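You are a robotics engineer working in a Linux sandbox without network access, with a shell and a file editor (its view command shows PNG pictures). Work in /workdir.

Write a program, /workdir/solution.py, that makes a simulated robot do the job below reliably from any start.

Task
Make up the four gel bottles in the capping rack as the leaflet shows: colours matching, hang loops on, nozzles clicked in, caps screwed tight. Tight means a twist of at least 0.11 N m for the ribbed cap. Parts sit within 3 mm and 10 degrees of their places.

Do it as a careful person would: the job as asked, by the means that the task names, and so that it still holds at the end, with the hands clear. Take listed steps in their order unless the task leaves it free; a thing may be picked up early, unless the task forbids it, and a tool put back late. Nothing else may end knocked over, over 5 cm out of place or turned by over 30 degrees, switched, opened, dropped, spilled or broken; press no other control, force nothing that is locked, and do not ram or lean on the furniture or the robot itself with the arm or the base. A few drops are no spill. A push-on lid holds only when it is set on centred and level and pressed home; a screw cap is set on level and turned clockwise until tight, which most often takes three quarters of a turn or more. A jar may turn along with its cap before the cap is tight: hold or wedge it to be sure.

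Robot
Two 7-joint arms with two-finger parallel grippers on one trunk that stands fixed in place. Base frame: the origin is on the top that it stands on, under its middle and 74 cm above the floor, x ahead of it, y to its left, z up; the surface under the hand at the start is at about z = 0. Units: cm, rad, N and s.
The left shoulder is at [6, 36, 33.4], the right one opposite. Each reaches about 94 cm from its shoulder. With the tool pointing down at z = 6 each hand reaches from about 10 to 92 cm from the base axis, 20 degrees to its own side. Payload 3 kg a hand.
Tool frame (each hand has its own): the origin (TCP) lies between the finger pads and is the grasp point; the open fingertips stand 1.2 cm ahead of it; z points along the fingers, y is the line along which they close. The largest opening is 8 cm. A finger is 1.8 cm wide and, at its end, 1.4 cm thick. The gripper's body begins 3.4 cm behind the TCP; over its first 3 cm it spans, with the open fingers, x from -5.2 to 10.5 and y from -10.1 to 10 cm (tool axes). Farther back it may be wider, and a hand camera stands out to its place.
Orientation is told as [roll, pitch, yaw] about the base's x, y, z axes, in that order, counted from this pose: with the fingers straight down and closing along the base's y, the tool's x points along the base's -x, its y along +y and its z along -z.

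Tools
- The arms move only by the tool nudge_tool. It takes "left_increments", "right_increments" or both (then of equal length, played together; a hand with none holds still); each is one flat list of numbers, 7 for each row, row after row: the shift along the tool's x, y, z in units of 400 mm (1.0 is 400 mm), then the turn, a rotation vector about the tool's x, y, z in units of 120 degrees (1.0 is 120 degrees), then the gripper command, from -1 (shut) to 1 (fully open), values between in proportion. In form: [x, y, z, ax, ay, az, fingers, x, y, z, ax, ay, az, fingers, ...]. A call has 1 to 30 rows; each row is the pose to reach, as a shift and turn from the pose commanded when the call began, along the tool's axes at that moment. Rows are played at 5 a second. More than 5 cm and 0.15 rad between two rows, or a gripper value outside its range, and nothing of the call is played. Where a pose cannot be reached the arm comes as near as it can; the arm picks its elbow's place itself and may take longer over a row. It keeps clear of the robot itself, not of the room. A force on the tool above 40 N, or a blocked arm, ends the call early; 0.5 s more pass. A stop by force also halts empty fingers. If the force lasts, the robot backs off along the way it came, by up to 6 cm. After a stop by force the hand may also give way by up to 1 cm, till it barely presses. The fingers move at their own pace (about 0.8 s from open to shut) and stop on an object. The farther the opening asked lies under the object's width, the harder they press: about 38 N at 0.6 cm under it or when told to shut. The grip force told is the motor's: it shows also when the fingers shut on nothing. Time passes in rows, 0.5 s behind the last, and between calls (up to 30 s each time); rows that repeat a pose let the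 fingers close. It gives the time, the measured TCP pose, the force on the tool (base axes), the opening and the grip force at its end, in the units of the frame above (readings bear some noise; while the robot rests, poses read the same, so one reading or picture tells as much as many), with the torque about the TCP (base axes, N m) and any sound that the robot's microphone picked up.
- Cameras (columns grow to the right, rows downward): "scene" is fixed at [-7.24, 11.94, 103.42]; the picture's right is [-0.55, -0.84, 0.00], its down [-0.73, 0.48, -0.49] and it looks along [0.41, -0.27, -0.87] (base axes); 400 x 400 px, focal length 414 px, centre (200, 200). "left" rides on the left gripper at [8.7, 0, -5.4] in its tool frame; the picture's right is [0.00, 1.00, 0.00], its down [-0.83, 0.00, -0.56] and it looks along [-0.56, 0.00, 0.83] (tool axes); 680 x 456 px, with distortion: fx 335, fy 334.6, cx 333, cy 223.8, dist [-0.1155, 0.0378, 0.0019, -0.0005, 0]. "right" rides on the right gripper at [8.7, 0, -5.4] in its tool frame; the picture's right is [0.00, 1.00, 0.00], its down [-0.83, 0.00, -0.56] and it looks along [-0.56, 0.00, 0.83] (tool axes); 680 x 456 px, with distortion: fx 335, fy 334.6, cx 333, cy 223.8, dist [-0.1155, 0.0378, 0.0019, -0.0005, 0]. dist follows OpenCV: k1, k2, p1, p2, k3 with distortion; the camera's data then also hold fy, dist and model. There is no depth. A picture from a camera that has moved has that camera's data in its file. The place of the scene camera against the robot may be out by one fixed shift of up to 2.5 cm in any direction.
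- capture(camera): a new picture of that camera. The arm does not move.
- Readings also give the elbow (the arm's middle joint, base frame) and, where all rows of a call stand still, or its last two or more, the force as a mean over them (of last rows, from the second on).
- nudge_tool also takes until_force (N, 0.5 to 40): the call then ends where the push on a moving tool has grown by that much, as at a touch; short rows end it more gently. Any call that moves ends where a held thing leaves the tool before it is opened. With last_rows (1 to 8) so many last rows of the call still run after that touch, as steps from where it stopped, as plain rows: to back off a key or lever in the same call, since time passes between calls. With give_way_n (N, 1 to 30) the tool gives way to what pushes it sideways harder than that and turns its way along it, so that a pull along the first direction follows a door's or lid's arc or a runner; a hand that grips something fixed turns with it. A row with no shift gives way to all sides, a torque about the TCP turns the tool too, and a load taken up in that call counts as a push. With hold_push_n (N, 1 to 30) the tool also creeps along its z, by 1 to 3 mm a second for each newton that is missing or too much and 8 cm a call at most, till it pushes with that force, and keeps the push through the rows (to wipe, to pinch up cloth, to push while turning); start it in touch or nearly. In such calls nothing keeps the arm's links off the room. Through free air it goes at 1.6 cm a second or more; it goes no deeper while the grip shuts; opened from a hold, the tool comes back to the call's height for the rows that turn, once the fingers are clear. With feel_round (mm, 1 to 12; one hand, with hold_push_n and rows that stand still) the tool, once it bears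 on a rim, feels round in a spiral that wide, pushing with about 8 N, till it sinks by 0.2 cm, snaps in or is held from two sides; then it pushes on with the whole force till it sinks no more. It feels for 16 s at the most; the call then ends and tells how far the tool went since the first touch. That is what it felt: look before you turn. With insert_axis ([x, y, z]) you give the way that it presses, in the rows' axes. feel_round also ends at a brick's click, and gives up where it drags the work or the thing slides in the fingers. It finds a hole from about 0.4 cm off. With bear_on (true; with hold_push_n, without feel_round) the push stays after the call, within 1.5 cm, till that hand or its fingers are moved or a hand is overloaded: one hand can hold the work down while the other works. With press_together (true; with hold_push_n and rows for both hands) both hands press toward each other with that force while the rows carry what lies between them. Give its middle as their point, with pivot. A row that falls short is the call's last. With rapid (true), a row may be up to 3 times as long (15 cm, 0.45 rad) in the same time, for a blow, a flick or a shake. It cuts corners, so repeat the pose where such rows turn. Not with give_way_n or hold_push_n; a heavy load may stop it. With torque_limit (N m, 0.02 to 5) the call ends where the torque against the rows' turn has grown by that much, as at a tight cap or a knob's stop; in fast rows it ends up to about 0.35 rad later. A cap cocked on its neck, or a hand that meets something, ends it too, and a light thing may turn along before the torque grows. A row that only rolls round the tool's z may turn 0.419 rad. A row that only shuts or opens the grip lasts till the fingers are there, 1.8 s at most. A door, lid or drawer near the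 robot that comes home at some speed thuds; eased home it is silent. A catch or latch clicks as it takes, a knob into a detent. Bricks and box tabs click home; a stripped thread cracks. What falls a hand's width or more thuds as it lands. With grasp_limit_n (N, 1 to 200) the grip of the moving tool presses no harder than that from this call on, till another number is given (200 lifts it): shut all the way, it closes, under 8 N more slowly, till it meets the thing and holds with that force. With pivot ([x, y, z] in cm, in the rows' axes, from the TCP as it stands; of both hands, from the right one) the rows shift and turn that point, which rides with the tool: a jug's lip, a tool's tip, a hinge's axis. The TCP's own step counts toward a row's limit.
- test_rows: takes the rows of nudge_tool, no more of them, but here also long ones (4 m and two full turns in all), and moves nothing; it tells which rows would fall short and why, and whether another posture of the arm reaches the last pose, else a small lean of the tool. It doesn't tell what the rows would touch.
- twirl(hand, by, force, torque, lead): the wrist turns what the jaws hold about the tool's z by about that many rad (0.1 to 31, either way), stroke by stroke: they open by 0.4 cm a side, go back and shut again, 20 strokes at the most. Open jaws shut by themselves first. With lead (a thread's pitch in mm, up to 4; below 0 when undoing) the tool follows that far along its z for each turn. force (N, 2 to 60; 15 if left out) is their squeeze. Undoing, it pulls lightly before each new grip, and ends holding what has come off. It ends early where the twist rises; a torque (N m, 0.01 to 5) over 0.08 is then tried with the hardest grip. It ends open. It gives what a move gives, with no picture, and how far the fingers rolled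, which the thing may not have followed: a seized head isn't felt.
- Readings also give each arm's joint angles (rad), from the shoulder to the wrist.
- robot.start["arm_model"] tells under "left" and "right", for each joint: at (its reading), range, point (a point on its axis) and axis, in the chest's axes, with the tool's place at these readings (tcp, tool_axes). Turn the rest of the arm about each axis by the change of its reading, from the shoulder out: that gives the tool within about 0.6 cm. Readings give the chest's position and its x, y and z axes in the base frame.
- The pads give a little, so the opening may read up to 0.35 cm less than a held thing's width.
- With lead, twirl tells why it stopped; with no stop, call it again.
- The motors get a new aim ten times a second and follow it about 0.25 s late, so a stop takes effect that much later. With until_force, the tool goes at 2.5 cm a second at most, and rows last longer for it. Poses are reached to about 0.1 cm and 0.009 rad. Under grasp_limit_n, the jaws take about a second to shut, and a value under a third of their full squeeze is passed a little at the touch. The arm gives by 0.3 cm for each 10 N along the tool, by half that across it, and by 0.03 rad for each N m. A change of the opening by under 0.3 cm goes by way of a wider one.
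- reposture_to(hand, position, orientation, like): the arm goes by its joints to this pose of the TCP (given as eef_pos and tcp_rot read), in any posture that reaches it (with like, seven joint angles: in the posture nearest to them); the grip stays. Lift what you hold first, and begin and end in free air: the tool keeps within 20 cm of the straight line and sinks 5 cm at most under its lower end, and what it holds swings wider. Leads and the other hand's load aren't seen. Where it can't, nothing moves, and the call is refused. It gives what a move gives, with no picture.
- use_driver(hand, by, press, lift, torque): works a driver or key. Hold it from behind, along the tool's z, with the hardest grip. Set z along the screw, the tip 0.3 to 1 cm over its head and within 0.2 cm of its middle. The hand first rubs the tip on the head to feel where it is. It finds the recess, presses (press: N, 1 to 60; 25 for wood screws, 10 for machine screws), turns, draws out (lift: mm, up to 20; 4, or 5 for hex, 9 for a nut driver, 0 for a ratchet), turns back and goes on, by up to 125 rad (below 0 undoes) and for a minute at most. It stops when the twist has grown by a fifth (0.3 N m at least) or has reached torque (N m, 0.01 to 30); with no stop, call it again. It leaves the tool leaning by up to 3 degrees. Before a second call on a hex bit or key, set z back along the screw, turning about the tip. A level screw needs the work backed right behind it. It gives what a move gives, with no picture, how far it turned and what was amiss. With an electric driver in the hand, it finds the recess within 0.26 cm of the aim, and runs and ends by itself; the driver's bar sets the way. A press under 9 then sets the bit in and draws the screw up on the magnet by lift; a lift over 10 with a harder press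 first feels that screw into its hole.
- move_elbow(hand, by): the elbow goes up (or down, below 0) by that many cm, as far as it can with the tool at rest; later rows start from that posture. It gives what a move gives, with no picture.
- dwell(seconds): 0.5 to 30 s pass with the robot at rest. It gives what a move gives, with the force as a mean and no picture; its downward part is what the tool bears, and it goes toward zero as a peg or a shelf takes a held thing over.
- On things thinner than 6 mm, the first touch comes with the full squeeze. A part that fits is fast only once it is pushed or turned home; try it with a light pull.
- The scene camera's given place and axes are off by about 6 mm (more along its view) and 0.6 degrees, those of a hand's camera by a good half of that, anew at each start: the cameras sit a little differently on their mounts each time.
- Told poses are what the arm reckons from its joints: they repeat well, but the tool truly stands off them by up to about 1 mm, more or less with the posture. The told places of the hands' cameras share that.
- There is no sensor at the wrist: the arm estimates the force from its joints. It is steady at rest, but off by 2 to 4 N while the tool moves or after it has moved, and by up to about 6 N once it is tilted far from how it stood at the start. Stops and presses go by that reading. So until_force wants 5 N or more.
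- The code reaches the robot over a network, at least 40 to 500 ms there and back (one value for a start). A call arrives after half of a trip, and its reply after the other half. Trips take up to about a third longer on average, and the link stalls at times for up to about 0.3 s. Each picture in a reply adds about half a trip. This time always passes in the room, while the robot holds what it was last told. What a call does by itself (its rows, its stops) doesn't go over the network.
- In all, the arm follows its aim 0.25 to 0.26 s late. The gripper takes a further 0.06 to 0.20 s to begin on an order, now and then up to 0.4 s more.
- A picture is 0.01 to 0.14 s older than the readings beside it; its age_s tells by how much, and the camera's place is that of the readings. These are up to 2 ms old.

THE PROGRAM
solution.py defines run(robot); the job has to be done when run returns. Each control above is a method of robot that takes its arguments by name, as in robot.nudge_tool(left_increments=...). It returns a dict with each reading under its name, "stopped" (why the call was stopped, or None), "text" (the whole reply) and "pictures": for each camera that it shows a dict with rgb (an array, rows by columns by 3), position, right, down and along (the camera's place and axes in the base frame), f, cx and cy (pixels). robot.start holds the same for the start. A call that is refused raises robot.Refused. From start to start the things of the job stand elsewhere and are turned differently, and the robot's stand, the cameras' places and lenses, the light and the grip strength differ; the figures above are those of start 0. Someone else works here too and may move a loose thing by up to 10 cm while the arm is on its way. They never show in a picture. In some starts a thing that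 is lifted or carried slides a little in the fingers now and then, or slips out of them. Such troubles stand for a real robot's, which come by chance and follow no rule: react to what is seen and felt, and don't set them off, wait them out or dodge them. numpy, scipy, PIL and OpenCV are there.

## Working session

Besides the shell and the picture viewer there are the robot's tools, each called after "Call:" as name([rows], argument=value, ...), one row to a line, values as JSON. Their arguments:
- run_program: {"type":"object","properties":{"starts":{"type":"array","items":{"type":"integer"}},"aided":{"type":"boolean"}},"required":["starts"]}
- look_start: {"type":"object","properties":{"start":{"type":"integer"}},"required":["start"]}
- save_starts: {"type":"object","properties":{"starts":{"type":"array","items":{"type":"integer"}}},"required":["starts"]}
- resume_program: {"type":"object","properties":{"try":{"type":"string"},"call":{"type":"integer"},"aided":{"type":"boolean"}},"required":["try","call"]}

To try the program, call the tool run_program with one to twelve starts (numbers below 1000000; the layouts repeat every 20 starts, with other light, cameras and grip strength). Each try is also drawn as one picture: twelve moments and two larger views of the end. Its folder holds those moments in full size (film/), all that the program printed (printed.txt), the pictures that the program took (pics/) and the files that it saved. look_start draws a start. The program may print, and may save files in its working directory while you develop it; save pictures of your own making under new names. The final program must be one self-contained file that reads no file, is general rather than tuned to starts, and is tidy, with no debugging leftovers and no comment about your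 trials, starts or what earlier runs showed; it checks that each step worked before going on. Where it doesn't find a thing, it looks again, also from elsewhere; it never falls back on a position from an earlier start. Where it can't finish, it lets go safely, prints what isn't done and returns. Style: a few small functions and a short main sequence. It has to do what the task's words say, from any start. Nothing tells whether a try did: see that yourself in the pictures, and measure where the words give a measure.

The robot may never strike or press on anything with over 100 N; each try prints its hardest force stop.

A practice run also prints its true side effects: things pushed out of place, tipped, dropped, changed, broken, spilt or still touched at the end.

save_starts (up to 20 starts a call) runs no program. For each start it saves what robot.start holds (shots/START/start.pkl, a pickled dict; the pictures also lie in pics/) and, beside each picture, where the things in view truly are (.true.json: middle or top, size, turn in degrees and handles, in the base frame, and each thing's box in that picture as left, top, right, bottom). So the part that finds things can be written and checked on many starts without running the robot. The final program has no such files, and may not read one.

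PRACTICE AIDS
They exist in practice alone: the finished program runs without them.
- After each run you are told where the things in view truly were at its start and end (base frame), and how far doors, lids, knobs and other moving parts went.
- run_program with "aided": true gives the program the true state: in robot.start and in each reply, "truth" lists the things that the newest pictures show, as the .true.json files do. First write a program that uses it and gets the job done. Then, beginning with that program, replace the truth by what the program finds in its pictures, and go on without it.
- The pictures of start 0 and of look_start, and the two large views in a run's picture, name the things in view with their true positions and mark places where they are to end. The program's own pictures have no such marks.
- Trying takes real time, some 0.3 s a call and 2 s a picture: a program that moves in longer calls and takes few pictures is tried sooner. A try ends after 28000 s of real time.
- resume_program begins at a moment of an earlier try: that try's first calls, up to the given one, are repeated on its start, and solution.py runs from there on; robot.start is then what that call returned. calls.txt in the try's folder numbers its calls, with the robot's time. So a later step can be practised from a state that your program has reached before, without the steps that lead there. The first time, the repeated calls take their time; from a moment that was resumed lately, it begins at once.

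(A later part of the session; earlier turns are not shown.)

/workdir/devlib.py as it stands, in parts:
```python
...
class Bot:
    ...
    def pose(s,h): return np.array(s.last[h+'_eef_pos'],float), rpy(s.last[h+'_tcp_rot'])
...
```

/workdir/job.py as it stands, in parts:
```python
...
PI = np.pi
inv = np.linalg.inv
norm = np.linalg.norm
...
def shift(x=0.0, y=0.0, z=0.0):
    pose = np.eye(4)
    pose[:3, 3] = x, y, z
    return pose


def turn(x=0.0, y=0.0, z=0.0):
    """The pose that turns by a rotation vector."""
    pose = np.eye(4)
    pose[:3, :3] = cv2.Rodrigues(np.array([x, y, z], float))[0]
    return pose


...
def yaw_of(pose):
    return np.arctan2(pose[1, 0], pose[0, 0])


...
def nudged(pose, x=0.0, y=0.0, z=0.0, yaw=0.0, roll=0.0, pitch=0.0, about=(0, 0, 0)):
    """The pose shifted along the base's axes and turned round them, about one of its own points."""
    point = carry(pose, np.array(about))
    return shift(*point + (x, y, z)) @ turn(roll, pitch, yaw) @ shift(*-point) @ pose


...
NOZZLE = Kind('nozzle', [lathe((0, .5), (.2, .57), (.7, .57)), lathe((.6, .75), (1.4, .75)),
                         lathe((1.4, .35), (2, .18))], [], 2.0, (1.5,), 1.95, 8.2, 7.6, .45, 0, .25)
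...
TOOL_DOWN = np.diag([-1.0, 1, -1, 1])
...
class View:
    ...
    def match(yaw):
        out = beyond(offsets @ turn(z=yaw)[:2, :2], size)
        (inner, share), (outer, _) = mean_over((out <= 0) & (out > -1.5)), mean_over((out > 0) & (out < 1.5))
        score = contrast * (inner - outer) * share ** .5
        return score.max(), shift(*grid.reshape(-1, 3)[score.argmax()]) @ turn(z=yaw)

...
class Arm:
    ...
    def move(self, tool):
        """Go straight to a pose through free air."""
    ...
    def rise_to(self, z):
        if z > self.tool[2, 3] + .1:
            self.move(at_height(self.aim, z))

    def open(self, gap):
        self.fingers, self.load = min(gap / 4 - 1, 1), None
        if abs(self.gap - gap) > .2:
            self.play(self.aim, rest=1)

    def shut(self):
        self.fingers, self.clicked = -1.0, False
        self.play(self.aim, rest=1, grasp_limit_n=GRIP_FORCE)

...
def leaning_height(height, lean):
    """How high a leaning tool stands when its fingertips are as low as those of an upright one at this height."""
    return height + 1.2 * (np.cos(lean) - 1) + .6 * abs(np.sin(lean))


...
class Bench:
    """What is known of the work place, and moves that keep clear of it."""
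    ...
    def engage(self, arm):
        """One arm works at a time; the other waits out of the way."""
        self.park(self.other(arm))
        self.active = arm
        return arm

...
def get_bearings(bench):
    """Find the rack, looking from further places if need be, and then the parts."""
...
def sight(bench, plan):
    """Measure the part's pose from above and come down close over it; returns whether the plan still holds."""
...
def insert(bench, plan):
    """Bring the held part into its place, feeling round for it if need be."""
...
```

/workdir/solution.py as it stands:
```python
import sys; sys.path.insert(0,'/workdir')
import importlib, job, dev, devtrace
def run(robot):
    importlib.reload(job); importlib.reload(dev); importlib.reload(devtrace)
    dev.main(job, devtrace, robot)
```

Call:
run_program(starts=[138,140,141,142,143,144,145,146,147,148,149,150], aided=true)

```text
start 138: the program ran to its end; ended at 966 s after 452 calls; force stops 0; side effects: none; picture: runs/050_start138/film.png
truly, at the start (base frame, cm): open mint bottle middle [43.5, 20.1, 4.0], turned -103.0 degrees; hang loop middle [25.7, -24.1, 1.6], turned 0.0 degrees; open lemon bottle middle [36.1, 30.9, 4.0], turned -109.0 degrees; hang loop middle [32.2, -24.1, 1.6], turned 0.0 degrees; open rose bottle middle [43.7, 4.1, 4.0], turned 117.0 degrees; hang loop middle [31.2, -17.1, 1.6], turned 0.0 degrees; open lavender bottle middle [29.8, 36.5, 4.0], turned -94.0 degrees; hang loop middle [24.7, -17.1, 1.6], turned 0.0 degrees; dropper nozzle middle [24.5, -13.2, 1.6], turned 154.0 degrees; ribbed cap middle [36.6, 7.9, 2.1], turned 75.0 degrees; dropper nozzle middle [25.7, 24.1, 1.6], turned 127.0 degrees; ribbed cap middle [18.0, -0.6,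 2.1], turned 153.0 degrees; dropper nozzle middle [43.9, 11.3, 1.6], turned 61.0 degrees; ribbed cap middle [43.8, -21.3, 2.1], turned 17.0 degrees; dropper nozzle middle [35.5, 24.1, 1.6], turned 38.0 degrees; ribbed cap middle [44.4, -2.3, 2.1], turned -13.0 degrees
truly, at the end (base frame, cm): open mint bottle middle [25.4, 13.3, 4.8], turned -96.0 degrees; hang loop middle [26.1, 13.3, 6.8], turned -4.0 degrees; open lemon bottle middle [25.4, 6.7, 4.8], turned 84.0 degrees; hang loop middle [26.1, 6.6, 6.8], turned -7.0 degrees; open rose bottle middle [25.4, 0.1, 4.8], turned 86.0 degrees; hang loop middle [26.1, 0.1, 6.8], turned -2.0 degrees; open lavender bottle middle [25.4, -6.4, 4.8], turned -95.0 degrees; hang loop middle [26.1, -6.5, 6.8], turned -3.0 degrees; dropper nozzle middle [25.4, 13.3, 8.6], turned -151.0 degrees; ribbed cap middle [25.4, 13.3, 8.4], turned 89.0 degrees; ribbed cap middle [25.4, 6.7, 8.4], turned -58.0 degrees; ribbed cap middle [25.4, 0.1, 8.4], turned 180.0 degrees; ribbed cap middle [25.4, -6.4, 8.4], turned 152.0 degrees
Trouble with the yellow bottle: stopped (right hand): the held thing left the tool; the commanded pose is now the measured one
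Trouble with the purple hang loop: stopped in row 5 (left hand): the held thing left the tool; the commanded pose is now the measured one
Not done: nothing

start 140: the program ran to its end; ended at 908 s after 368 calls; force stops 0; side effects: none; picture: runs/050_start140/film.png
truly, at the start (base frame, cm): open mint bottle middle [40.9, 8.4, 4.0], turned -59.0 degrees; hang loop middle [30.7, -34.1, 1.6], turned 0.0 degrees; open lemon bottle middle [20.0, 22.3, 4.0], turned 7.0 degrees; hang loop middle [37.2, -34.1, 1.6], turned 0.0 degrees; open rose bottle middle [36.4, 30.1, 4.0], turned 171.0 degrees; hang loop middle [36.2, -27.1, 1.6], turned 0.0 degrees; open lavender bottle middle [38.3, 25.1, 4.0], turned 96.0 degrees; hang loop middle [29.7, -27.1, 1.6], turned 0.0 degrees; dropper nozzle middle [40.8, -12.0, 1.6], turned -146.0 degrees; ribbed cap middle [21.3, -29.1, 2.1], turned 98.0 degrees; dropper nozzle middle [46.1, 19.4, 1.6], turned -102.0 degrees; ribbed cap middle [44.8, 1.2, 2.1], turned -178.0 degrees; dropper nozzle middle [19.2, -17.3, 1.6], turned -85.0 degrees; ribbed cap middle [26.9, -40.0, 2.1], turned 45.0 degrees; dropper nozzle middle [45.8, 4.8, 1.6], turned 60.0 degrees; ribbed cap middle [47.2, -3.2, 2.1], turned 69.0 degrees
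truly, at the end (base frame, cm): open mint bottle middle [30.4, 3.3, 4.8], turned -93.0 degrees; hang loop middle [31.2, 3.3, 6.8], turned 0.0 degrees; open lemon bottle middle [30.4, -3.3, 4.8], turned 86.0 degrees; hang loop middle [31.1, -3.3, 6.8], turned -1.0 degrees; open rose bottle middle [30.4, -9.9, 4.8], turned 85.0 degrees; hang loop middle [31.2, -10.0, 6.8], turned -3.0 degrees; open lavender bottle middle [30.4, -16.5, 4.8], turned 86.0 degrees; hang loop middle [31.1, -16.6, 6.8], turned -4.0 degrees; ribbed cap middle [30.4, 3.3, 8.4], turned -79.0 degrees; ribbed cap middle [30.4, -3.3, 8.4], turned -133.0 degrees; ribbed cap middle [30.4, -9.9, 8.4], turned -164.0 degrees; ribbed cap middle [30.4, -16.5, 8.4], turned -124.0 degrees
Not done: nothing

start 141: the program ran to its end; ended at 1006 s after 414 calls; force stops 0; side effects: none; picture: runs/050_start141/film.png
truly, at the start (base frame, cm): open mint bottle middle [35.9, 34.8, 4.0], turned -16.0 degrees; hang loop middle [30.7, -29.1, 1.6], turned 0.0 degrees; open lemon bottle middle [22.2, 11.2, 4.0], turned -94.0 degrees; hang loop middle [37.2, -29.1, 1.6], turned 0.0 degrees; open rose bottle middle [23.5, 27.5, 4.0], turned 129.0 degrees; hang loop middle [36.2, -22.1, 1.6], turned 0.0 degrees; open lavender bottle middle [31.1, 18.9, 4.0], turned 84.0 degrees; hang loop middle [29.7, -22.1, 1.6], turned 0.0 degrees; dropper nozzle middle [23.0, 6.0, 1.6], turned -3.0 degrees; ribbed cap middle [21.4, -15.7, 2.1], turned 38.0 degrees; dropper nozzle middle [44.7, 31.2, 1.6], turned -71.0 degrees; ribbed cap middle [21.2, -31.8, 2.1], turned 150.0 degrees; dropper nozzle middle [39.1, -5.7, 1.6], turned -89.0 degrees; ribbed cap middle [48.7, -21.0, 2.1], turned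 -151.0 degrees; dropper nozzle middle [37.3, 17.7, 1.6], turned 120.0 degrees; ribbed cap middle [48.4, -5.5, 2.1], turned 152.0 degrees
truly, at the end (base frame, cm): open mint bottle middle [30.4, 8.3, 4.8], turned 86.0 degrees; hang loop middle [31.1, 8.3, 6.8], turned -1.0 degrees; open lemon bottle middle [30.4, 1.7, 4.8], turned -96.0 degrees; hang loop middle [31.1, 1.6, 6.8], turned -5.0 degrees; open rose bottle middle [30.4, -4.9, 4.8], turned -95.0 degrees; hang loop middle [31.1, -4.9, 6.8], turned -5.0 degrees; open lavender bottle middle [30.4, -11.5, 4.8], turned 86.0 degrees; hang loop middle [31.1, -11.6, 6.8], turned -5.0 degrees; ribbed cap middle [30.4, 8.3, 8.4], turned -158.0 degrees; ribbed cap middle [30.4, 1.7, 8.4], turned 151.0 degrees; ribbed cap middle [30.4, -4.9, 8.4], turned 14.0 degrees; ribbed cap middle [30.4, -11.5, 8.4], turned -40.0 degrees
Not done: nothing

start 142: the program ran to its end; ended at 1049 s after 420 calls; force stops 1, the hardest at 40 N; side effects: none; picture: runs/050_start142/film.png
truly, at the start (base frame, cm): open mint bottle middle [39.1, 33.4, 4.0], turned 151.0 degrees; hang loop middle [25.7, -29.1, 1.6], turned 0.0 degrees; open lemon bottle middle [39.7, 24.6, 4.0], turned -72.0 degrees; hang loop middle [32.2, -29.1, 1.6], turned 0.0 degrees; open rose bottle middle [16.2, -6.6, 4.0], turned -164.0 degrees; hang loop middle [31.2, -22.1, 1.6], turned 0.0 degrees; open lavender bottle middle [22.1, 33.2, 4.0], turned -16.0 degrees; hang loop middle [24.7, -22.1, 1.6], turned 0.0 degrees; dropper nozzle middle [37.9, -25.3, 1.6], turned 147.0 degrees; ribbed cap middle [17.9, -20.3, 2.1], turned 160.0 degrees; dropper nozzle middle [20.8, 24.8, 1.6], turned -156.0 degrees; ribbed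 cap middle [44.3, -3.4, 2.1], turned 134.0 degrees; dropper nozzle middle [38.1, -3.3, 1.6], turned -135.0 degrees; ribbed cap middle [44.2, -7.9, 2.1], turned -12.0 degrees; dropper nozzle middle [41.3, 6.4, 1.6], turned 173.0 degrees; ribbed cap middle [16.6, 6.1, 2.1], turned -123.0 degrees
truly, at the end (base frame, cm): open mint bottle middle [25.4, 8.3, 4.8], turned 86.0 degrees; hang loop middle [26.2, 8.3, 6.8], turned -3.0 degrees; open lemon bottle middle [25.4, 1.7, 4.8], turned -95.0 degrees; hang loop middle [26.2, 1.7, 6.8], turned -2.0 degrees; open rose bottle middle [25.3, -4.9, 4.8], turned -92.0 degrees; hang loop middle [26.1, -4.9, 6.8], turned 1.0 degrees; open lavender bottle middle [25.4, -11.5, 4.8], turned -94.0 degrees; hang loop middle [26.1, -11.5, 6.8], turned 2.0 degrees; ribbed cap middle [25.4, 8.3, 8.4], turned 146.0 degrees; ribbed cap middle [25.4, 1.7, 8.4], turned -62.0 degrees; ribbed cap middle [25.3, -4.9, 8.4], turned 112.0 degrees; ribbed cap middle [25.4, -11.5, 8.4], turned 56.0 degrees
Trouble with the purple nozzle: stopped in row 2 (left hand): the force on the tool passed its limit at 40 N (the readings are from after the stop); the commanded pose is now the measured one
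Not done: nothing

start 143: the program ran to its end; ended at 830 s after 380 calls; force stops 0; side effects: none; picture: runs/050_start143/film.png
truly, at the start (base frame, cm): open mint bottle middle [37.1, 28.3, 4.0], turned -122.0 degrees; hang loop middle [30.7, -24.1, 1.6], turned 0.0 degrees; open lemon bottle middle [48.3, 9.9, 4.0], turned 141.0 degrees; hang loop middle [37.2, -24.1, 1.6], turned 0.0 degrees; open rose bottle middle [48.4, 23.6, 4.0], turned -142.0 degrees; hang loop middle [36.2, -17.1, 1.6], turned 0.0 degrees; open lavender bottle middle [22.5, 24.0, 4.0], turned -48.0 degrees; hang loop middle [29.7, -17.1, 1.6], turned 0.0 degrees; dropper nozzle middle [45.4, 35.8, 1.6], turned 50.0 degrees; ribbed cap middle [43.6, -16.5, 2.1], turned -46.0 degrees; dropper nozzle middle [39.8, 32.9, 1.6], turned 154.0 degrees; ribbed cap middle [49.4, -25.9, 2.1], turned -80.0 degrees; dropper nozzle middle [36.6, 6.8, 1.6], turned -7.0 degrees; ribbed cap middle [32.8, -33.7, 2.1], turned 69.0 degrees; dropper nozzle middle [19.6, 18.6, 1.6], turned 20.0 degrees; ribbed cap middle [20.7, -20.8, 2.1], turned -144.0 degrees
truly, at the end (base frame, cm): open mint bottle middle [30.4, 13.3, 4.8], turned -94.0 degrees; hang loop middle [31.1, 13.3, 6.8], turned 0.0 degrees; open lemon bottle middle [30.4, 6.7, 4.8], turned 84.0 degrees; hang loop middle [31.1, 6.7, 6.8], turned -6.0 degrees; open rose bottle middle [30.4, 0.1, 4.8], turned 86.0 degrees; hang loop middle [31.1, 0.2, 6.8], turned 4.0 degrees; open lavender bottle middle [30.4, -6.5, 4.8], turned 88.0 degrees; hang loop middle [31.1, -6.4, 6.8], turned 1.0 degrees; ribbed cap middle [30.4, 13.3, 8.4], turned 122.0 degrees; ribbed cap middle [30.4, 6.7, 8.4], turned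 86.0 degrees; ribbed cap middle [30.4, 0.1, 8.4], turned -120.0 degrees; ribbed cap middle [30.4, -6.5, 8.4], turned 26.0 degrees
Not done: nothing

start 144: the program ran to its end; ended at 961 s after 434 calls; force stops 0; side effects: none; picture: runs/050_start144/film.png
truly, at the start (base frame, cm): open mint bottle middle [20.1, -9.8, 4.0], turned -84.0 degrees; hang loop middle [30.7, -34.1, 1.6], turned 0.0 degrees; open lemon bottle middle [22.0, -2.3, 4.0], turned -63.0 degrees; hang loop middle [37.2, -34.1, 1.6], turned 0.0 degrees; open rose bottle middle [45.3, -9.7, 4.0], turned 61.0 degrees; hang loop middle [36.2, -27.1, 1.6], turned 0.0 degrees; open lavender bottle middle [36.4, 11.7, 4.0], turned -64.0 degrees; hang loop middle [29.7, -27.1, 1.6], turned 0.0 degrees; dropper nozzle middle [50.6, -23.9, 1.6], turned -53.0 degrees; ribbed cap middle [47.2, -17.1, 2.1], turned 96.0 degrees; dropper nozzle middle [23.5, 8.0, 1.6], turned 30.0 degrees; ribbed cap middle [28.0, -38.7, 2.1], turned -105.0 degrees; dropper nozzle middle [40.7, -1.2, 1.6], turned 70.0 degrees; ribbed cap middle [41.9, 3.0, 2.1], turned -138.0 degrees; dropper nozzle middle [48.7, 17.3, 1.6], turned 94.0 degrees; ribbed cap middle [24.5, -34.2, 2.1], turned 124.0 degrees
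truly, at the end (base frame, cm): open mint bottle middle [30.4, 3.3, 4.8], turned -94.0 degrees; hang loop middle [31.2, 3.3, 6.8], turned -4.0 degrees; open lemon bottle middle [30.4, -3.3, 4.8], turned -95.0 degrees; hang loop middle [31.1, -3.3, 6.8], turned -2.0 degrees; open rose bottle middle [30.4, -9.9, 4.8], turned -96.0 degrees; hang loop middle [31.1, -9.9, 6.8], turned -5.0 degrees; open lavender bottle middle [30.4, -16.5, 4.8], turned -93.0 degrees; hang loop middle [31.1, -16.5, 6.8], turned -4.0 degrees; ribbed cap middle [30.4, 3.3, 8.4], turned -99.0 degrees; ribbed cap middle [30.4, -3.3, 8.4], turned 46.0 degrees; ribbed cap middle [30.4, -9.9, 8.4], turned -32.0 degrees; ribbed cap middle [30.4, -16.5, 8.4], turned 126.0 degrees
Trouble with the yellow bottle: stopped (left hand): the held thing left the tool; the commanded pose is now the measured one
Not done: nothing

start 145: the program ran to its end; ended at 863 s after 385 calls; force stops 1, the hardest at 40 N; side effects: none; picture: runs/050_start145/film.png
truly, at the start (base frame, cm): open mint bottle middle [46.8, 0.4, 4.0], turned -75.0 degrees; hang loop middle [30.7, -34.1, 1.6], turned 0.0 degrees; open lemon bottle middle [19.1, 15.1, 4.0], turned -121.0 degrees; hang loop middle [37.2, -34.1, 1.6], turned 0.0 degrees; open rose bottle middle [40.2, 0.2, 4.0], turned -134.0 degrees; hang loop middle [36.2, -27.1, 1.6], turned 0.0 degrees; open lavender bottle middle [32.3, 25.5, 4.0], turned 140.0 degrees; hang loop middle [29.7, -27.1, 1.6], turned 0.0 degrees; dropper nozzle middle [21.5, 6.7, 1.6], turned 120.0 degrees; ribbed cap middle [23.2, -1.3, 2.1], turned -9.0 degrees; dropper nozzle middle [48.8, -26.1, 1.6], turned -148.0 degrees; ribbed cap middle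 [36.9, 10.8, 2.1], turned 40.0 degrees; dropper nozzle middle [22.6, 22.5, 1.6], turned -176.0 degrees; ribbed cap middle [46.5, -15.2, 2.1], turned 131.0 degrees; dropper nozzle middle [31.7, 30.3, 1.6], turned 36.0 degrees; ribbed cap middle [49.7, 12.9, 2.1], turned -68.0 degrees
truly, at the end (base frame, cm): open mint bottle middle [30.4, 3.3, 4.8], turned -96.0 degrees; hang loop middle [31.2, 3.2, 6.8], turned -1.0 degrees; open lemon bottle middle [30.4, -3.3, 4.8], turned -95.0 degrees; hang loop middle [31.1, -3.3, 6.8], turned -3.0 degrees; open rose bottle middle [30.4, -9.9, 4.8], turned 84.0 degrees; hang loop middle [31.1, -9.9, 6.8], turned -1.0 degrees; open lavender bottle middle [30.4, -16.5, 4.8], turned 86.0 degrees; hang loop middle [31.1, -16.5, 6.8], turned 2.0 degrees; ribbed cap middle [30.4, 3.3, 8.4], turned -38.0 degrees; ribbed cap middle [30.4, -3.3, 8.4], turned -153.0 degrees; ribbed cap middle [30.4, -9.9, 8.4], turned -62.0 degrees; ribbed cap middle [30.4, -16.5, 8.4], turned 102.0 degrees
Trouble with the purple nozzle: stopped in row 2 (right hand): the force on the tool passed its limit at 40 N (the readings are from after the stop); the commanded pose is now the measured one
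Not done: nothing

start 146: the program ran to its end; ended at 791 s after 368 calls; force stops 0; side effects: none; picture: runs/050_start146/film.png
truly, at the start (base frame, cm): open mint bottle middle [20.6, 14.8, 4.0], turned -151.0 degrees; hang loop middle [30.7, -24.1, 1.6], turned 0.0 degrees; open lemon bottle middle [23.5, 20.6, 4.0], turned -79.0 degrees; hang loop middle [37.2, -24.1, 1.6], turned 0.0 degrees; open rose bottle middle [40.4, 27.9, 4.0], turned -165.0 degrees; hang loop middle [36.2, -17.1, 1.6], turned 0.0 degrees; open lavender bottle middle [27.7, 38.9, 4.0], turned -108.0 degrees; hang loop middle [29.7, -17.1, 1.6], turned 0.0 degrees; dropper nozzle middle [39.2, -27.4, 1.6], turned -163.0 degrees; ribbed cap middle [23.7, -28.5, 2.1], turned -119.0 degrees; dropper nozzle middle [46.4, 21.7, 1.6], turned -67.0 degrees; ribbed cap middle [23.4, -10.5, 2.1], turned -149.0 degrees; dropper nozzle middle [35.9, 19.7, 1.6], turned 121.0 degrees; ribbed cap middle [51.2, 6.4, 2.1], turned -27.0 degrees; dropper nozzle middle [51.8, -4.1, 1.6], turned 44.0 degrees; ribbed cap middle [48.9, -8.5, 2.1], turned 45.0 degrees
truly, at the end (base frame, cm): open mint bottle middle [30.4, 13.3, 4.8], turned -96.0 degrees; hang loop middle [31.2, 13.3, 6.8], turned -4.0 degrees; open lemon bottle middle [30.4, 6.7, 4.8], turned -95.0 degrees; hang loop middle [31.1, 6.7, 6.8], turned -4.0 degrees; open rose bottle middle [30.4, 0.1, 4.8], turned -94.0 degrees; hang loop middle [31.1, 0.1, 6.8], turned -1.0 degrees; open lavender bottle middle [30.4, -6.5, 4.8], turned -94.0 degrees; hang loop middle [31.2, -6.6, 6.8], turned -4.0 degrees; ribbed cap middle [30.4, 13.3, 8.4], turned -131.0 degrees; ribbed cap middle [30.4, 6.7, 8.4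], turned 17.0 degrees; ribbed cap middle [30.4, 0.1, 8.4], turned 139.0 degrees; ribbed cap middle [30.4, -6.5, 8.4], turned -150.0 degrees
Not done: nothing

start 147: the program ran to its end; ended at 757 s after 367 calls; force stops 0; side effects: none; picture: runs/050_start147/film.png
truly, at the start (base frame, cm): open mint bottle middle [45.1, 4.0, 4.0], turned 110.0 degrees; hang loop middle [30.7, -24.1, 1.6], turned 0.0 degrees; open lemon bottle middle [34.4, 40.1, 4.0], turned -27.0 degrees; hang loop middle [37.2, -24.1, 1.6], turned 0.0 degrees; open rose bottle middle [19.3, 8.6, 4.0], turned 139.0 degrees; hang loop middle [36.2, -17.1, 1.6], turned 0.0 degrees; open lavender bottle middle [21.7, 22.2, 4.0], turned -139.0 degrees; hang loop middle [29.7, -17.1, 1.6], turned 0.0 degrees; dropper nozzle middle [37.4, 7.6, 1.6], turned -79.0 degrees; ribbed cap middle [50.9, 4.0, 2.1], turned 64.0 degrees; dropper nozzle middle [28.5, 31.7, 1.6], turned 156.0 degrees; ribbed cap middle [50.0, -5.8, 2.1], turned 131.0 degrees; dropper nozzle middle [45.1, 9.1, 1.6], turned -127.0 degrees; ribbed cap middle [33.8, -33.6, 2.1], turned -142.0 degrees; dropper nozzle middle [20.5, 16.1, 1.6], turned 130.0 degrees; ribbed cap middle [43.5, 16.0, 2.1], turned -60.0 degrees
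truly, at the end (base frame, cm): open mint bottle middle [30.4, 13.3, 4.8], turned 85.0 degrees; hang loop middle [31.1, 13.2, 6.8], turned -5.0 degrees; open lemon bottle middle [30.4, 6.7, 4.8], turned -95.0 degrees; hang loop middle [31.1, 6.7, 6.8], turned -1.0 degrees; open rose bottle middle [30.4, 0.1, 4.8], turned 87.0 degrees; hang loop middle [31.1, 0.0, 6.8], turned 0.0 degrees; open lavender bottle middle [30.4, -6.5, 4.8], turned -93.0 degrees; hang loop middle [31.1, -6.6, 6.8], turned -3.0 degrees; ribbed cap middle [30.4, 13.3, 8.4], turned -131.0 degrees; ribbed cap middle [30.4, 6.7, 8.4], turned -63.0 degrees; ribbed cap middle [30.4, 0.1, 8.4], turned 23.0 degrees; ribbed cap middle [30.4, -6.5, 8.4], turned 65.0 degrees
Not done: nothing

start 148: the program ran to its end; ended at 907 s after 406 calls; force stops 0; side effects: none; picture: runs/050_start148/film.png
truly, at the start (base frame, cm): open mint bottle middle [47.8, -5.5, 4.0], turned -71.0 degrees; hang loop middle [30.7, -34.1, 1.6], turned 0.0 degrees; open lemon bottle middle [50.3, 4.2, 4.0], turned 143.0 degrees; hang loop middle [37.2, -34.1, 1.6], turned 0.0 degrees; open rose bottle middle [23.9, 15.0, 4.0], turned -27.0 degrees; hang loop middle [36.2, -27.1, 1.6], turned 0.0 degrees; open lavender bottle middle [19.0, -0.4, 4.0], turned 45.0 degrees; hang loop middle [29.7, -27.1, 1.6], turned 0.0 degrees; dropper nozzle middle [34.2, 27.0, 1.6], turned -26.0 degrees; ribbed cap middle [38.3, -7.1, 2.1], turned -23.0 degrees; ribbed cap middle [24.8, -29.1, 2.1], turned -147.0 degrees; dropper nozzle middle [31.8, 22.9, 1.6], turned -5.0 degrees; ribbed cap middle [30.7, -43.4, 2.1], turned -162.0 degrees; dropper nozzle middle [23.0, -11.2, 1.6], turned 33.0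 degrees; ribbed cap middle [49.3, -27.3, 2.1], turned -108.0 degrees; bottling leaflet middle [63.9, -6.6, 13.3], turned -90.0 degrees
truly, at the end (base frame, cm): open mint bottle middle [30.4, 3.3, 4.8], turned -93.0 degrees; hang loop middle [31.2, 3.3, 6.8], turned -4.0 degrees; open lemon bottle middle [30.4, -3.3, 4.8], turned -93.0 degrees; hang loop middle [31.1, -3.3, 6.8], turned 0.0 degrees; open rose bottle middle [30.4, -9.9, 4.8], turned -96.0 degrees; hang loop middle [31.2, -10.0, 6.8], turned -1.0 degrees; open lavender bottle middle [30.4, -16.5, 4.8], turned 84.0 degrees; hang loop middle [31.1, -16.5, 6.8], turned -4.0 degrees; ribbed cap middle [30.4, 3.3, 8.4], turned -39.0 degrees; ribbed cap middle [30.4, -3.3, 8.4], turned 23.0 degrees; dropper nozzle middle [30.4, -9.9, 8.6], turned 167.0 degrees; ribbed cap middle [30.4, -9.9, 8.4], turned -174.0 degrees; ribbed cap middle [30.4, -16.5, 8.4], turned 58.0 degrees
Trouble with the purple nozzle: stopped (left hand): the held thing left the tool; the commanded pose is now the measured one
Not done: nothing

start 149: the program ran to its end; ended at 853 s after 366 calls; force stops 0; side effects: none; picture: runs/050_start149/film.png
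truly, at the start (base frame, cm): open mint bottle middle [20.6, 21.4, 4.0], turned 104.0 degrees; hang loop middle [30.7, -34.1, 1.6], turned 0.0 degrees; open lemon bottle middle [27.1, 17.2, 4.0], turned -83.0 degrees; hang loop middle [37.2, -34.1, 1.6], turned 0.0 degrees; open rose bottle middle [21.6, -0.3, 4.0], turned -10.0 degrees; hang loop middle [36.2, -27.1, 1.6], turned 0.0 degrees; open lavender bottle middle [44.8, 23.9, 4.0], turned -142.0 degrees; hang loop middle [29.7, -27.1, 1.6], turned 0.0 degrees; ribbed cap middle [45.0, -38.9, 2.1], turned 73.0 degrees; dropper nozzle middle [50.5, 14.0, 1.6], turned -164.0 degrees; ribbed cap middle [24.2, -35.9, 2.1], turned 137.0 degrees; ribbed cap middle [49.3, -21.2, 2.1], turned 41.0 degrees; dropper nozzle middle [47.2, 7.7, 1.6], turned 141.0 degrees; ribbed cap middle [37.7, -39.0, 2.1], turned 116.0 degrees; bottling leaflet middle [63.9, -6.6, 13.3], turned -90.0 degrees; black work mat middle [35.9, -6.6, 1.0], turned -90.0 degrees
truly, at the end (base frame, cm): open mint bottle middle [30.4, 3.3, 4.8], turned 85.0 degrees; hang loop middle [31.1, 3.2, 6.8], turned -3.0 degrees; open lemon bottle middle [30.4, -3.3, 4.8], turned -93.0 degrees; hang loop middle [31.1, -3.3, 6.8], turned -2.0 degrees; open rose bottle middle [30.4, -9.9, 4.8], turned 86.0 degrees; hang loop middle [31.1, -10.0, 6.8], turned -2.0 degrees; open lavender bottle middle [30.4, -16.5, 4.8], turned 87.0 degrees; hang loop middle [31.2, -16.5, 6.8], turned 4.0 degrees; ribbed cap middle [30.4, 3.3, 8.4], turned -120.0 degrees; ribbed cap middle [30.4, -3.3, 8.4], turned 140.0 degrees; ribbed cap middle [30.4, -9.9, 8.4], turned 30.0 degrees; ribbed cap middle [30.4, -16.5, 8.4], turned 180.0 degrees
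Not done: nothing

start 150: the program ran to its end; ended at 753 s after 360 calls; force stops 0; side effects: none; picture: runs/050_start150/film.png
truly, at the start (base frame, cm): open mint bottle middle [35.8, 15.2, 4.0], turned -1.0 degrees; hang loop middle [30.7, -29.1, 1.6], turned 0.0 degrees; open lemon bottle middle [24.4, 33.3, 4.0], turned 45.0 degrees; hang loop middle [37.2, -29.1, 1.6], turned 0.0 degrees; open rose bottle middle [21.7, -5.2, 4.0], turned 14.0 degrees; hang loop middle [36.2, -22.1, 1.6], turned 0.0 degrees; open lavender bottle middle [41.7, 31.3, 4.0], turned -79.0 degrees; hang loop middle [29.7, -22.1, 1.6], turned 0.0 degrees; dropper nozzle middle [50.7, 15.3, 1.6], turned -129.0 degrees; ribbed cap middle [46.7, -21.5, 2.1], turned -108.0 degrees; dropper nozzle middle [20.9, 25.3, 1.6], turned 51.0 degrees; ribbed cap middle [30.5, 19.8, 2.1], turned 129.0 degrees; dropper nozzle middle [41.1, -22.6, 1.6], turned -47.0 degrees; ribbed cap middle [45.3, -5.9, 2.1], turned 2.0 degrees; dropper nozzle middle [23.3, -9.6, 1.6], turned -95.0 degrees; ribbed cap middle [22.2, 15.4, 2.1], turned 96.0 degrees
truly, at the end (base frame, cm): open mint bottle middle [30.4, 8.3, 4.8], turned 86.0 degrees; hang loop middle [31.2, 8.4, 6.8], turned 0.0 degrees; open lemon bottle middle [30.4, 1.7, 4.8], turned 84.0 degrees; hang loop middle [31.1, 1.7, 6.8], turned -2.0 degrees; open rose bottle middle [30.4, -4.9, 4.8], turned -94.0 degrees; hang loop middle [31.2, -4.8, 6.8], turned 2.0 degrees; open lavender bottle middle [30.4, -11.5, 4.8], turned -94.0 degrees; hang loop middle [31.1, -11.5, 6.8], turned -2.0 degrees; dropper nozzle middle [30.4, 8.3, 8.6], turned 45.0 degrees; ribbed cap middle [30.4, 8.3, 8.4], turned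 58.0 degrees; ribbed cap middle [30.4, 1.7, 8.4], turned -95.0 degrees; dropper nozzle middle [30.4, -4.9, 8.7], turned 131.0 degrees; ribbed cap middle [30.4, -4.9, 8.4], turned 170.0 degrees; dropper nozzle middle [30.4, -11.5, 8.6], turned 50.0 degrees; ribbed cap middle [30.4, -11.5, 8.4], turned -97.0 degrees
Not done: nothing
```

```bash
cd /workdir; for r in 050_start142 050_start145; do grep -B14 -A3 "^Trouble.*40 N" runs/$r/log.txt | grep -v "lag" | cut -c1-190; echo; done; grep -l "^Trouble.*nozzle.*40 N" runs/0[345]*/log.txt
```

```text
choose (2.4s): === purple nozzle left cost 1.8 lean 9 homing True tilt 0.00
  #222 t438.3 repost l [47.89, 6.37, 12.47] rot[-0.003, 0.15, 0.003] F[0.2, -0.2, -1.4] gap 2.58   
  #223 capture left
refine (0.0s): nozzle [41.31  6.39  0.6 ] yaw 0.0 zz 1.000 share 0.77 | true [41.3, 6.4, 1.6] yaw 173.0 tilt 0
  #224 t440.5 nudge_ l [41.32, 6.44, 12.06] rot[-0.005, 0.147, 0.002] F[2.7, 0.9, -0.5] gap 2.58   
  #225 t444.4 nudge_ l [41.35, 6.36, 4.93] rot[-0.003, 0.15, 0.002] F[1.5, -1.0, 0.5] gap 2.58 {'until_force': 8}  
  #226 capture left
sight (0.3s): purple nozzle True
  #227 t447.1 nudge_ l [41.33, 6.41, 2.62] rot[-0.003, 0.15, 0.002] F[1.0, -0.5, 0.2] gap 2.58 {'until_force': 8}  
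  #228 t448.5 nudge_ l [41.31, 6.43, 2.76] rot[-0.005, 0.15, 0.002] F[-0.7, 1.2, 4.6] gap 1.34 {'grasp_limit_n': 32} STOP stopped in row 2 (left hand): the force on the tool passed its limit
Trouble with the purple nozzle: stopped in row 2 (left hand): the force on the tool passed its limit at 40 N (the readings are from after the stop); the commanded pose is now the measured on
  #229 t450.6 nudge_ l [41.3, 6.44, 2.76] rot[-0.003, 0.15, 0.002] F[-0.6, -0.2, 0.8] gap 2.63   
  #230 t452.7 nudge_ l [41.31, 6.42, 13.89] rot[-0.003, 0.15, 0.002] F[1.2, -0.6, 0.3] gap 2.63   

choose (2.0s): === purple nozzle right cost 3.1 lean 9 homing True tilt 0.00
  #243 t405.3 repost r [38.24, 30.3, 12.49] rot[0.0, 0.152, 0.0] F[-0.3, 2.2, 0.5] gap 2.58   
  #244 capture right
refine (0.0s): nozzle [31.74 30.29  0.6 ] yaw 0.0 zz 1.000 share 0.77 | true [31.7, 30.3, 1.6] yaw 36.0 tilt 0
  #245 t406.8 nudge_ r [31.79, 30.27, 12.01] rot[0.002, 0.15, 0.0] F[0.5, 0.2, 1.1] gap 2.58   
  #246 t410.5 nudge_ r [31.78, 30.29, 4.88] rot[0.002, 0.152, 0.0] F[-3.4, 0.9, 0.5] gap 2.58 {'until_force': 8}  
  #247 capture right
sight (0.3s): purple nozzle True
  #248 t412.4 nudge_ r [31.78, 30.3, 2.63] rot[0.0, 0.152, 0.0] F[-0.8, 0.8, 0.3] gap 2.58 {'until_force': 8}  
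  #249 t413.4 nudge_ r [31.81, 30.24, 2.87] rot[0.004, 0.152, 0.002] F[-1.1, 2.5, 4.1] gap 1.33 {'grasp_limit_n': 32} STOP stopped in row 2 (right hand): the force on the tool passed its lim
Trouble with the purple nozzle: stopped in row 2 (right hand): the force on the tool passed its limit at 40 N (the readings are from after the stop); the commanded pose is now the measured o
  #250 t414.7 nudge_ r [31.78, 30.22, 2.68] rot[-0.001, 0.152, 0.0] F[0.2, 0.2, 1.6] gap 2.62   
  #251 t416.3 nudge_ r [31.82, 30.22, 13.73] rot[-0.003, 0.152, 0.0] F[-0.7, 0.9, 1.3] gap 2.62   

runs/032_start47/log.txt
runs/033_start45/log.txt
runs/049_start138/log.txt
runs/050_start142/log.txt
runs/050_start145/log.txt
```

```bash
cd /workdir; cat > tmp/nz.py <<'EOF'
import re,glob,collections,numpy as np
R=collections.defaultdict(list)
for f in sorted(glob.glob('/workdir/runs/0[345]*/log.txt')):
    cur=None; prev=None
    for l in open(f):
        m=re.match(r'choose.*=== \w+ (.*?) (left|right) cost \S+ lean (\S+) homing (\w+)',l)
        if m: cur=m
        m=re.match(r'\s+#\d+ t\S+ nudge_ \w (\[.*?\]) rot(\[.*?\]) F(\[.*?\]) gap (\S+)',l)
        if m:
            p,F=eval(m[1]),eval(m[3])
            if cur and cur[1]=='nozzle' and cur[4]=='True' and 'grasp_limit' in l and p[2]<4:
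                R[int(cur[3])].append((F[2]-prev[1][2],p[2]-prev[0][2],float(m[4]),'STOP' in l,prev[0][2],f[14:26]))
            prev=p,F
for k in sorted(R):
    a=np.array([r[:5] for r in R[k]],float); print(k,len(a),'stops',int(a[:,3].sum()),'dF',np.percentile(a[:,0],[5,50,95,100]).round(1),'dz',np.percentile(a[:,1],[5,50,95]).round(2),'gap',np.percentile(a[:,2],[5,50,95]).round(2),[(r[4],r[5]) for r in R[k] if r[3]])
print([(r[4],round(r[0],1)) for r in R[9]])
EOF
python3 tmp/nz.py
```

```text
-17 10 stops 0 dF [-0.7 -0.3  0.2  0.3] dz [-0.02  0.    0.02] gap [1.33 1.35 1.35] []
-9 34 stops 0 dF [-0.6  0.1  2.3  4.2] dz [-0.02  0.    0.09] gap [1.33 1.35 1.37] []
-1 2 stops 0 dF [-0.3 -0.2 -0.   0. ] dz [-0.02 -0.01 -0.  ] gap [1.35 1.36 1.36] []
0 145 stops 0 dF [-0.9 -0.1  0.8  4. ] dz [-0.03  0.    0.02] gap [1.32 1.35 1.37] []
8 1 stops 0 dF [0.2 0.2 0.2 0.2] dz [-0.01 -0.01 -0.01] gap [1.34 1.34 1.34] []
9 64 stops 4 dF [-0.8  0.   3.8  5.5] dz [-0.03  0.    0.13] gap [1.32 1.35 1.37] [(2.63, '032_start47/'), (2.6, '036_start82/'), (2.62, '050_start142'), (2.63, '050_start145')]
17 5 stops 0 dF [-0.5 -0.3  0.3  0.4] dz [-0.01  0.    0.01] gap [1.34 1.34 1.35] []
26 11 stops 0 dF [-1.3  0.   0.5  0.6] dz [-0.03  0.    0.01] gap [1.34 1.36 1.38] []
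34 5 stops 0 dF [-0.4 -0.1  0.4  0.5] dz [-0.01  0.    0.01] gap [1.36 1.36 1.38] []
43 4 stops 0 dF [-0.3  0.4  0.7  0.7] dz [-0.02 -0.    0.  ] gap [1.33 1.35 1.36] []
[(2.6, 0.3), (2.61, 0.4), (2.64, 0.6), (2.59, -0.3), (2.67, -0.6), (2.56, -0.7), (2.55, -0.8), (2.63, 3.8), (2.61, 5.5), (2.64, -0.4), (2.64, -0.4), (2.58, 0.4), (2.61, 0.0), (2.64, 0.3), (2.59, -0.1), (2.66, -0.6), (2.59, 0.0), (2.65, 0.0), (2.6, 4.0), (2.61, 0.4), (2.65, 0.8), (2.63, 0.2), (2.64, -0.2), (2.62, -0.3), (2.6, -0.3), (2.6, 0.3), (2.66, 0.0), (2.59, -0.3), (2.65, 0.2), (2.61, 0.1), (2.63, 0.0), (2.66, -0.3), (2.62, -1.5), (2.61, 0.0), (2.63, -0.1), (2.64, 0.1), (2.6, -0.1), (2.59, 0.0), (2.64, 0.2), (2.58, -0.2), (2.59, -0.3), (2.61, -0.8), (2.65, -0.1), (2.63, -0.5), (2.6, 0.6), (2.65, 0.2), (2.64, -1.2), (2.63, 1.0), (2.59, 0.4), (2.61, -0.2), (2.6, 0.1), (2.62, 4.4), (2.62, -0.1), (2.65, 0.0), (2.66, 0.3), (2.62, -0.1), (2.64, 0.1), (2.61, 0.0), (2.59, -0.5), (2.63, 3.8), (2.63, 0.2), (2.61, 0.6), (2.66, 0.6), (2.61, -0.9)]
```

```bash
cd /workdir; cat > tmp/nzsol.py <<'EOF'
import sys; sys.path.insert(0,'/workdir')
import importlib, job, numpy as np, collections
from job import *
def run(robot):
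    bench=Bench(robot); get_bearings(bench); rng=np.random.default_rng(1)
    parts=[p for p in bench.parts if p.kind is NOZZLE and p.pose is not None]
    part=min(parts,key=lambda p:norm(p.pose[:2,3]-(45,5)))
    plan=bench.plan(part,True); arm=bench.engage(plan.arm)
    side=turn(z=yaw_of(plan.grasp)+PI)
    R=collections.defaultdict(list)
    for rep in range(22):
        if rep%2==0:
            plan.grasp=side@shift(z=1.95)@TOOL_DOWN; arm.rise_to(12)
            for _ in range(3):
                if sight(bench,plan): break
        for lean,dz in ((0,0),(.15,0),(-.15,0),(.3,0),(.15,-.09),(.15,.08),(.22,0)):
            tool=part.pose@side@shift(*rng.normal(0,(.05,.06)),leaning_height(1.95,lean)+dz)@turn(y=lean)@TOOL_DOWN
            arm.move(nudged(tool,z=1.6)); arm.move(tool); f=arm.reply[arm.side+'_force'][2]; z=arm.tool[2,3]
            try: arm.shut(); s=0
            except Trouble: s=1
            R[lean,dz].append((s,arm.reply[arm.side+'_force'][2]-f,arm.gap))
            part.pose=part.pose@side@shift(y=(inv(part.pose@side)@arm.tool)[1,3])@inv(side)
            arm.open(2.6); arm.rise_to(tool[2,3]+1.6)
    for k,v in R.items():
        v=np.array(v); print(k,'stops',int(v[:,0].sum()),'bumps',int((v[:,1]>2).sum()),'gap',v[:,2].min())
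EOF
cp tmp/nzsol.py solution.py
```

```text
(no output)
```

Call:
run_program(starts=[142,145,47], aided=true)

```text
start 142: the program ran to its end; ended at 1262 s after 863 calls; force stops 0; side effects: none; picture: runs/051_start142/film.png
truly, at the start (base frame, cm): open mint bottle middle [39.1, 33.4, 4.0], turned 151.0 degrees; hang loop middle [25.7, -29.1, 1.6], turned 0.0 degrees; open lemon bottle middle [39.7, 24.6, 4.0], turned -72.0 degrees; hang loop middle [32.2, -29.1, 1.6], turned 0.0 degrees; open rose bottle middle [16.2, -6.6, 4.0], turned -164.0 degrees; hang loop middle [31.2, -22.1, 1.6], turned 0.0 degrees; open lavender bottle middle [22.1, 33.2, 4.0], turned -16.0 degrees; hang loop middle [24.7, -22.1, 1.6], turned 0.0 degrees; dropper nozzle middle [37.9, -25.3, 1.6], turned 147.0 degrees; ribbed cap middle [17.9, -20.3, 2.1], turned 160.0 degrees; dropper nozzle middle [20.8, 24.8, 1.6], turned -156.0 degrees; ribbed cap middle [44.3, -3.4, 2.1], turned 134.0 degrees; dropper nozzle middle [38.1, -3.3, 1.6], turned -135.0 degrees; ribbed cap middle [44.2, -7.9, 2.1], turned -12.0 degrees; dropper nozzle middle [41.3, 6.4, 1.6], turned 173.0 degrees; ribbed cap middle [16.6, 6.1, 2.1], turned -123.0 degrees
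truly, at the end (base frame, cm): open mint bottle middle [39.1, 33.4, 4.0], turned 151.0 degrees; hang loop middle [25.7, -29.1, 1.6], turned 0.0 degrees; open lemon bottle middle [39.7, 24.6, 4.0], turned -72.0 degrees; hang loop middle [32.2, -29.1, 1.6], turned 0.0 degrees; open rose bottle middle [16.2, -6.6, 4.0], turned -164.0 degrees; hang loop middle [31.2, -22.1, 1.6], turned 0.0 degrees; open lavender bottle middle [22.1, 33.2, 4.0], turned -16.0 degrees; hang loop middle [24.7, -22.1, 1.6], turned 0.0 degrees; dropper nozzle middle [37.9, -25.3, 1.6], turned 147.0 degrees; ribbed cap middle [17.9, -20.3, 2.1], turned 160.0 degrees; dropper nozzle middle [20.8, 24.8, 1.6], turned -156.0 degrees; ribbed cap middle [44.3, -3.4, 2.1], turned 134.0 degrees; dropper nozzle middle [38.1, -3.3, 1.6], turned -135.0 degrees; ribbed cap middle [44.2, -7.9, 2.1], turned -12.0 degrees; dropper nozzle middle [40.9, 7.3, 1.6], turned -165.0 degrees; ribbed cap middle [16.6, 6.1, 2.1], turned -123.0 degrees
(0, 0) stops 0 bumps 0 gap 1.34
(0.15, 0) stops 0 bumps 1 gap 1.34
(-0.15, 0) stops 0 bumps 0 gap 1.34
(0.3, 0) stops 0 bumps 0 gap 1.34
(0.15, -0.09) stops 0 bumps 0 gap 1.34
(0.15, 0.08) stops 0 bumps 0 gap 1.32
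(0.22, 0) stops 0 bumps 0 gap 1.34

start 145: the program crashed; ended at 837 s after 736 calls; force stops 1, the hardest at 40 N; side effects: capping rack is still touched; picture: runs/051_start145/film.png
truly, at the start (base frame, cm): open mint bottle middle [46.8, 0.4, 4.0], turned -75.0 degrees; hang loop middle [30.7, -34.1, 1.6], turned 0.0 degrees; open lemon bottle middle [19.1, 15.1, 4.0], turned -121.0 degrees; hang loop middle [37.2, -34.1, 1.6], turned 0.0 degrees; open rose bottle middle [40.2, 0.2, 4.0], turned -134.0 degrees; hang loop middle [36.2, -27.1, 1.6], turned 0.0 degrees; open lavender bottle middle [32.3, 25.5, 4.0], turned 140.0 degrees; hang loop middle [29.7, -27.1, 1.6], turned 0.0 degrees; dropper nozzle middle [21.5, 6.7, 1.6], turned 120.0 degrees; ribbed cap middle [23.2, -1.3, 2.1], turned -9.0 degrees; dropper nozzle middle [48.8, -26.1, 1.6], turned -148.0 degrees; ribbed cap middle [36.9, 10.8, 2.1], turned 40.0 degrees; dropper nozzle middle [22.6, 22.5, 1.6], turned -176.0 degrees; ribbed cap middle [46.5, -15.2, 2.1], turned 131.0 degrees; dropper nozzle middle [31.7, 30.3, 1.6], turned 36.0 degrees; ribbed cap middle [49.7, 12.9, 2.1], turned -68.0 degrees
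truly, at the end (base frame, cm): open mint bottle middle [46.8, 0.4, 4.0], turned -75.0 degrees; open lemon bottle middle [19.1, 15.1, 4.0], turned -121.0 degrees; open rose bottle middle [40.2, 0.2, 4.0], turned -134.0 degrees; open lavender bottle middle [32.3, 25.5, 4.0], turned 140.0 degrees; dropper nozzle middle [24.0, 4.8, 1.6], turned 105.0 degrees; ribbed cap middle [23.2, -1.3, 2.1], turned -9.0 degrees; ribbed cap middle [36.9, 10.8, 2.1], turned 40.0 degrees; dropper nozzle middle [22.6, 22.5, 1.6], turned -176.0 degrees; ribbed cap middle [46.5, -15.2, 2.1], turned 131.0 degrees; dropper nozzle middle [31.7, 30.3, 1.6], turned 36.0 degrees; ribbed cap middle [49.7, 12.9, 2.1], turned -68.0 degrees; capping rack middle [30.4, -6.6, 1.9], turned -90.0 degrees; black work mat middle [35.9, -6.6, 1.0], turned -90.0 degrees; bottling leaflet middle [63.9, -6.6, 13.3], turned -90.0 degrees
Traceback (most recent call last):
  File "solution.py", line 18, in run
    arm.move(nudged(tool,z=1.6)); arm.move(tool); f=arm.reply[arm.side+'_force'][2]; z=arm.tool[2,3]
                                  ~~~~~~~~^^^^^^
  File "/workdir/job.py", line 672, in move
    self.play(tool)
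    ~~~~~~~~~^^^^^^
  File "/workdir/job.py", line 660, in play
    raise Trouble(stopped)
job.Trouble: stopped in row 1 (right hand): the force on the tool passed its limit at 40 N (the readings are from after the stop); the commanded pose is now the measured one

start 47: the program ran to its end; ended at 1124 s after 863 calls; force stops 0; side effects: none; picture: runs/051_start47/film.png
truly, at the start (base frame, cm): open mint bottle middle [45.1, 4.0, 4.0], turned 110.0 degrees; hang loop middle [30.7, -24.1, 1.6], turned 0.0 degrees; open lemon bottle middle [34.4, 40.1, 4.0], turned -27.0 degrees; hang loop middle [37.2, -24.1, 1.6], turned 0.0 degrees; open rose bottle middle [19.3, 8.6, 4.0], turned 139.0 degrees; hang loop middle [36.2, -17.1, 1.6], turned 0.0 degrees; open lavender bottle middle [21.7, 22.2, 4.0], turned -139.0 degrees; hang loop middle [29.7, -17.1, 1.6], turned 0.0 degrees; dropper nozzle middle [37.4, 7.6, 1.6], turned -79.0 degrees; ribbed cap middle [50.9, 4.0, 2.1], turned 64.0 degrees; dropper nozzle middle [28.5, 31.7, 1.6], turned 156.0 degrees; ribbed cap middle [50.0, -5.8, 2.1], turned 131.0 degrees; dropper nozzle middle [45.1, 9.1, 1.6], turned -127.0 degrees; ribbed cap middle [33.8, -33.6, 2.1], turned -142.0 degrees; dropper nozzle middle [20.5, 16.1, 1.6], turned 130.0 degrees; ribbed cap middle [43.5, 16.0, 2.1], turned -60.0 degrees
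truly, at the end (base frame, cm): open mint bottle middle [45.1, 4.0, 4.0], turned 110.0 degrees; hang loop middle [30.7, -24.1, 1.6], turned 0.0 degrees; open lemon bottle middle [34.4, 40.1, 4.0], turned -27.0 degrees; hang loop middle [37.2, -24.1, 1.6], turned 0.0 degrees; open rose bottle middle [19.3, 8.6, 4.0], turned 139.0 degrees; hang loop middle [36.2, -17.1, 1.6], turned 0.0 degrees; open lavender bottle middle [21.7, 22.2, 4.0], turned -139.0 degrees; hang loop middle [29.7, -17.1, 1.6], turned 0.0 degrees; dropper nozzle middle [37.4, 7.6, 1.6], turned -79.0 degrees; ribbed cap middle [50.9, 4.0, 2.1], turned 64.0 degrees; dropper nozzle middle [28.5, 31.7, 1.6], turned 156.0 degrees; ribbed cap middle [50.0, -5.8, 2.1], turned 131.0 degrees; dropper nozzle middle [43.9, 9.5, 1.6], turned -120.0 degrees; ribbed cap middle [33.8, -33.6, 2.1], turned -142.0 degrees; dropper nozzle middle [20.5, 16.1, 1.6], turned 130.0 degrees; ribbed cap middle [43.5, 16.0, 2.1], turned -60.0 degrees
(0, 0) stops 0 bumps 0 gap 1.35
(0.15, 0) stops 0 bumps 1 gap 1.35
(-0.15, 0) stops 0 bumps 0 gap 1.32
(0.3, 0) stops 0 bumps 0 gap 1.35
(0.15, -0.09) stops 0 bumps 0 gap 1.35
(0.15, 0.08) stops 0 bumps 0 gap 1.32
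(0.22, 0) stops 0 bumps 0 gap 1.32
```

```bash
cd /workdir; python3 - <<'EOF'
s=open('tmp/nzsol.py').read()
s=s.replace("range(22)","range(40)").replace("if rep%2==0:","if rep%3==0:")
s=s.replace("((0,0),(.15,0),(-.15,0),(.3,0),(.15,-.09),(.15,.08),(.22,0))","((.15,0),(.2,0),(.15,-.09))*2")
s=s.replace("*rng.normal(0,(.05,.06)),","rng.normal(0,.05),rng.normal(0,.06)+np.clip((inv(part.pose@side)@home)[1,3],-.06,.06),")
s=s.replace("    R=coll","    home=part.pose\n    R=coll")
open('tmp/nzsol.py','w').write(s)
EOF
cp tmp/nzsol.py solution.py
```

```text
(no output)
```

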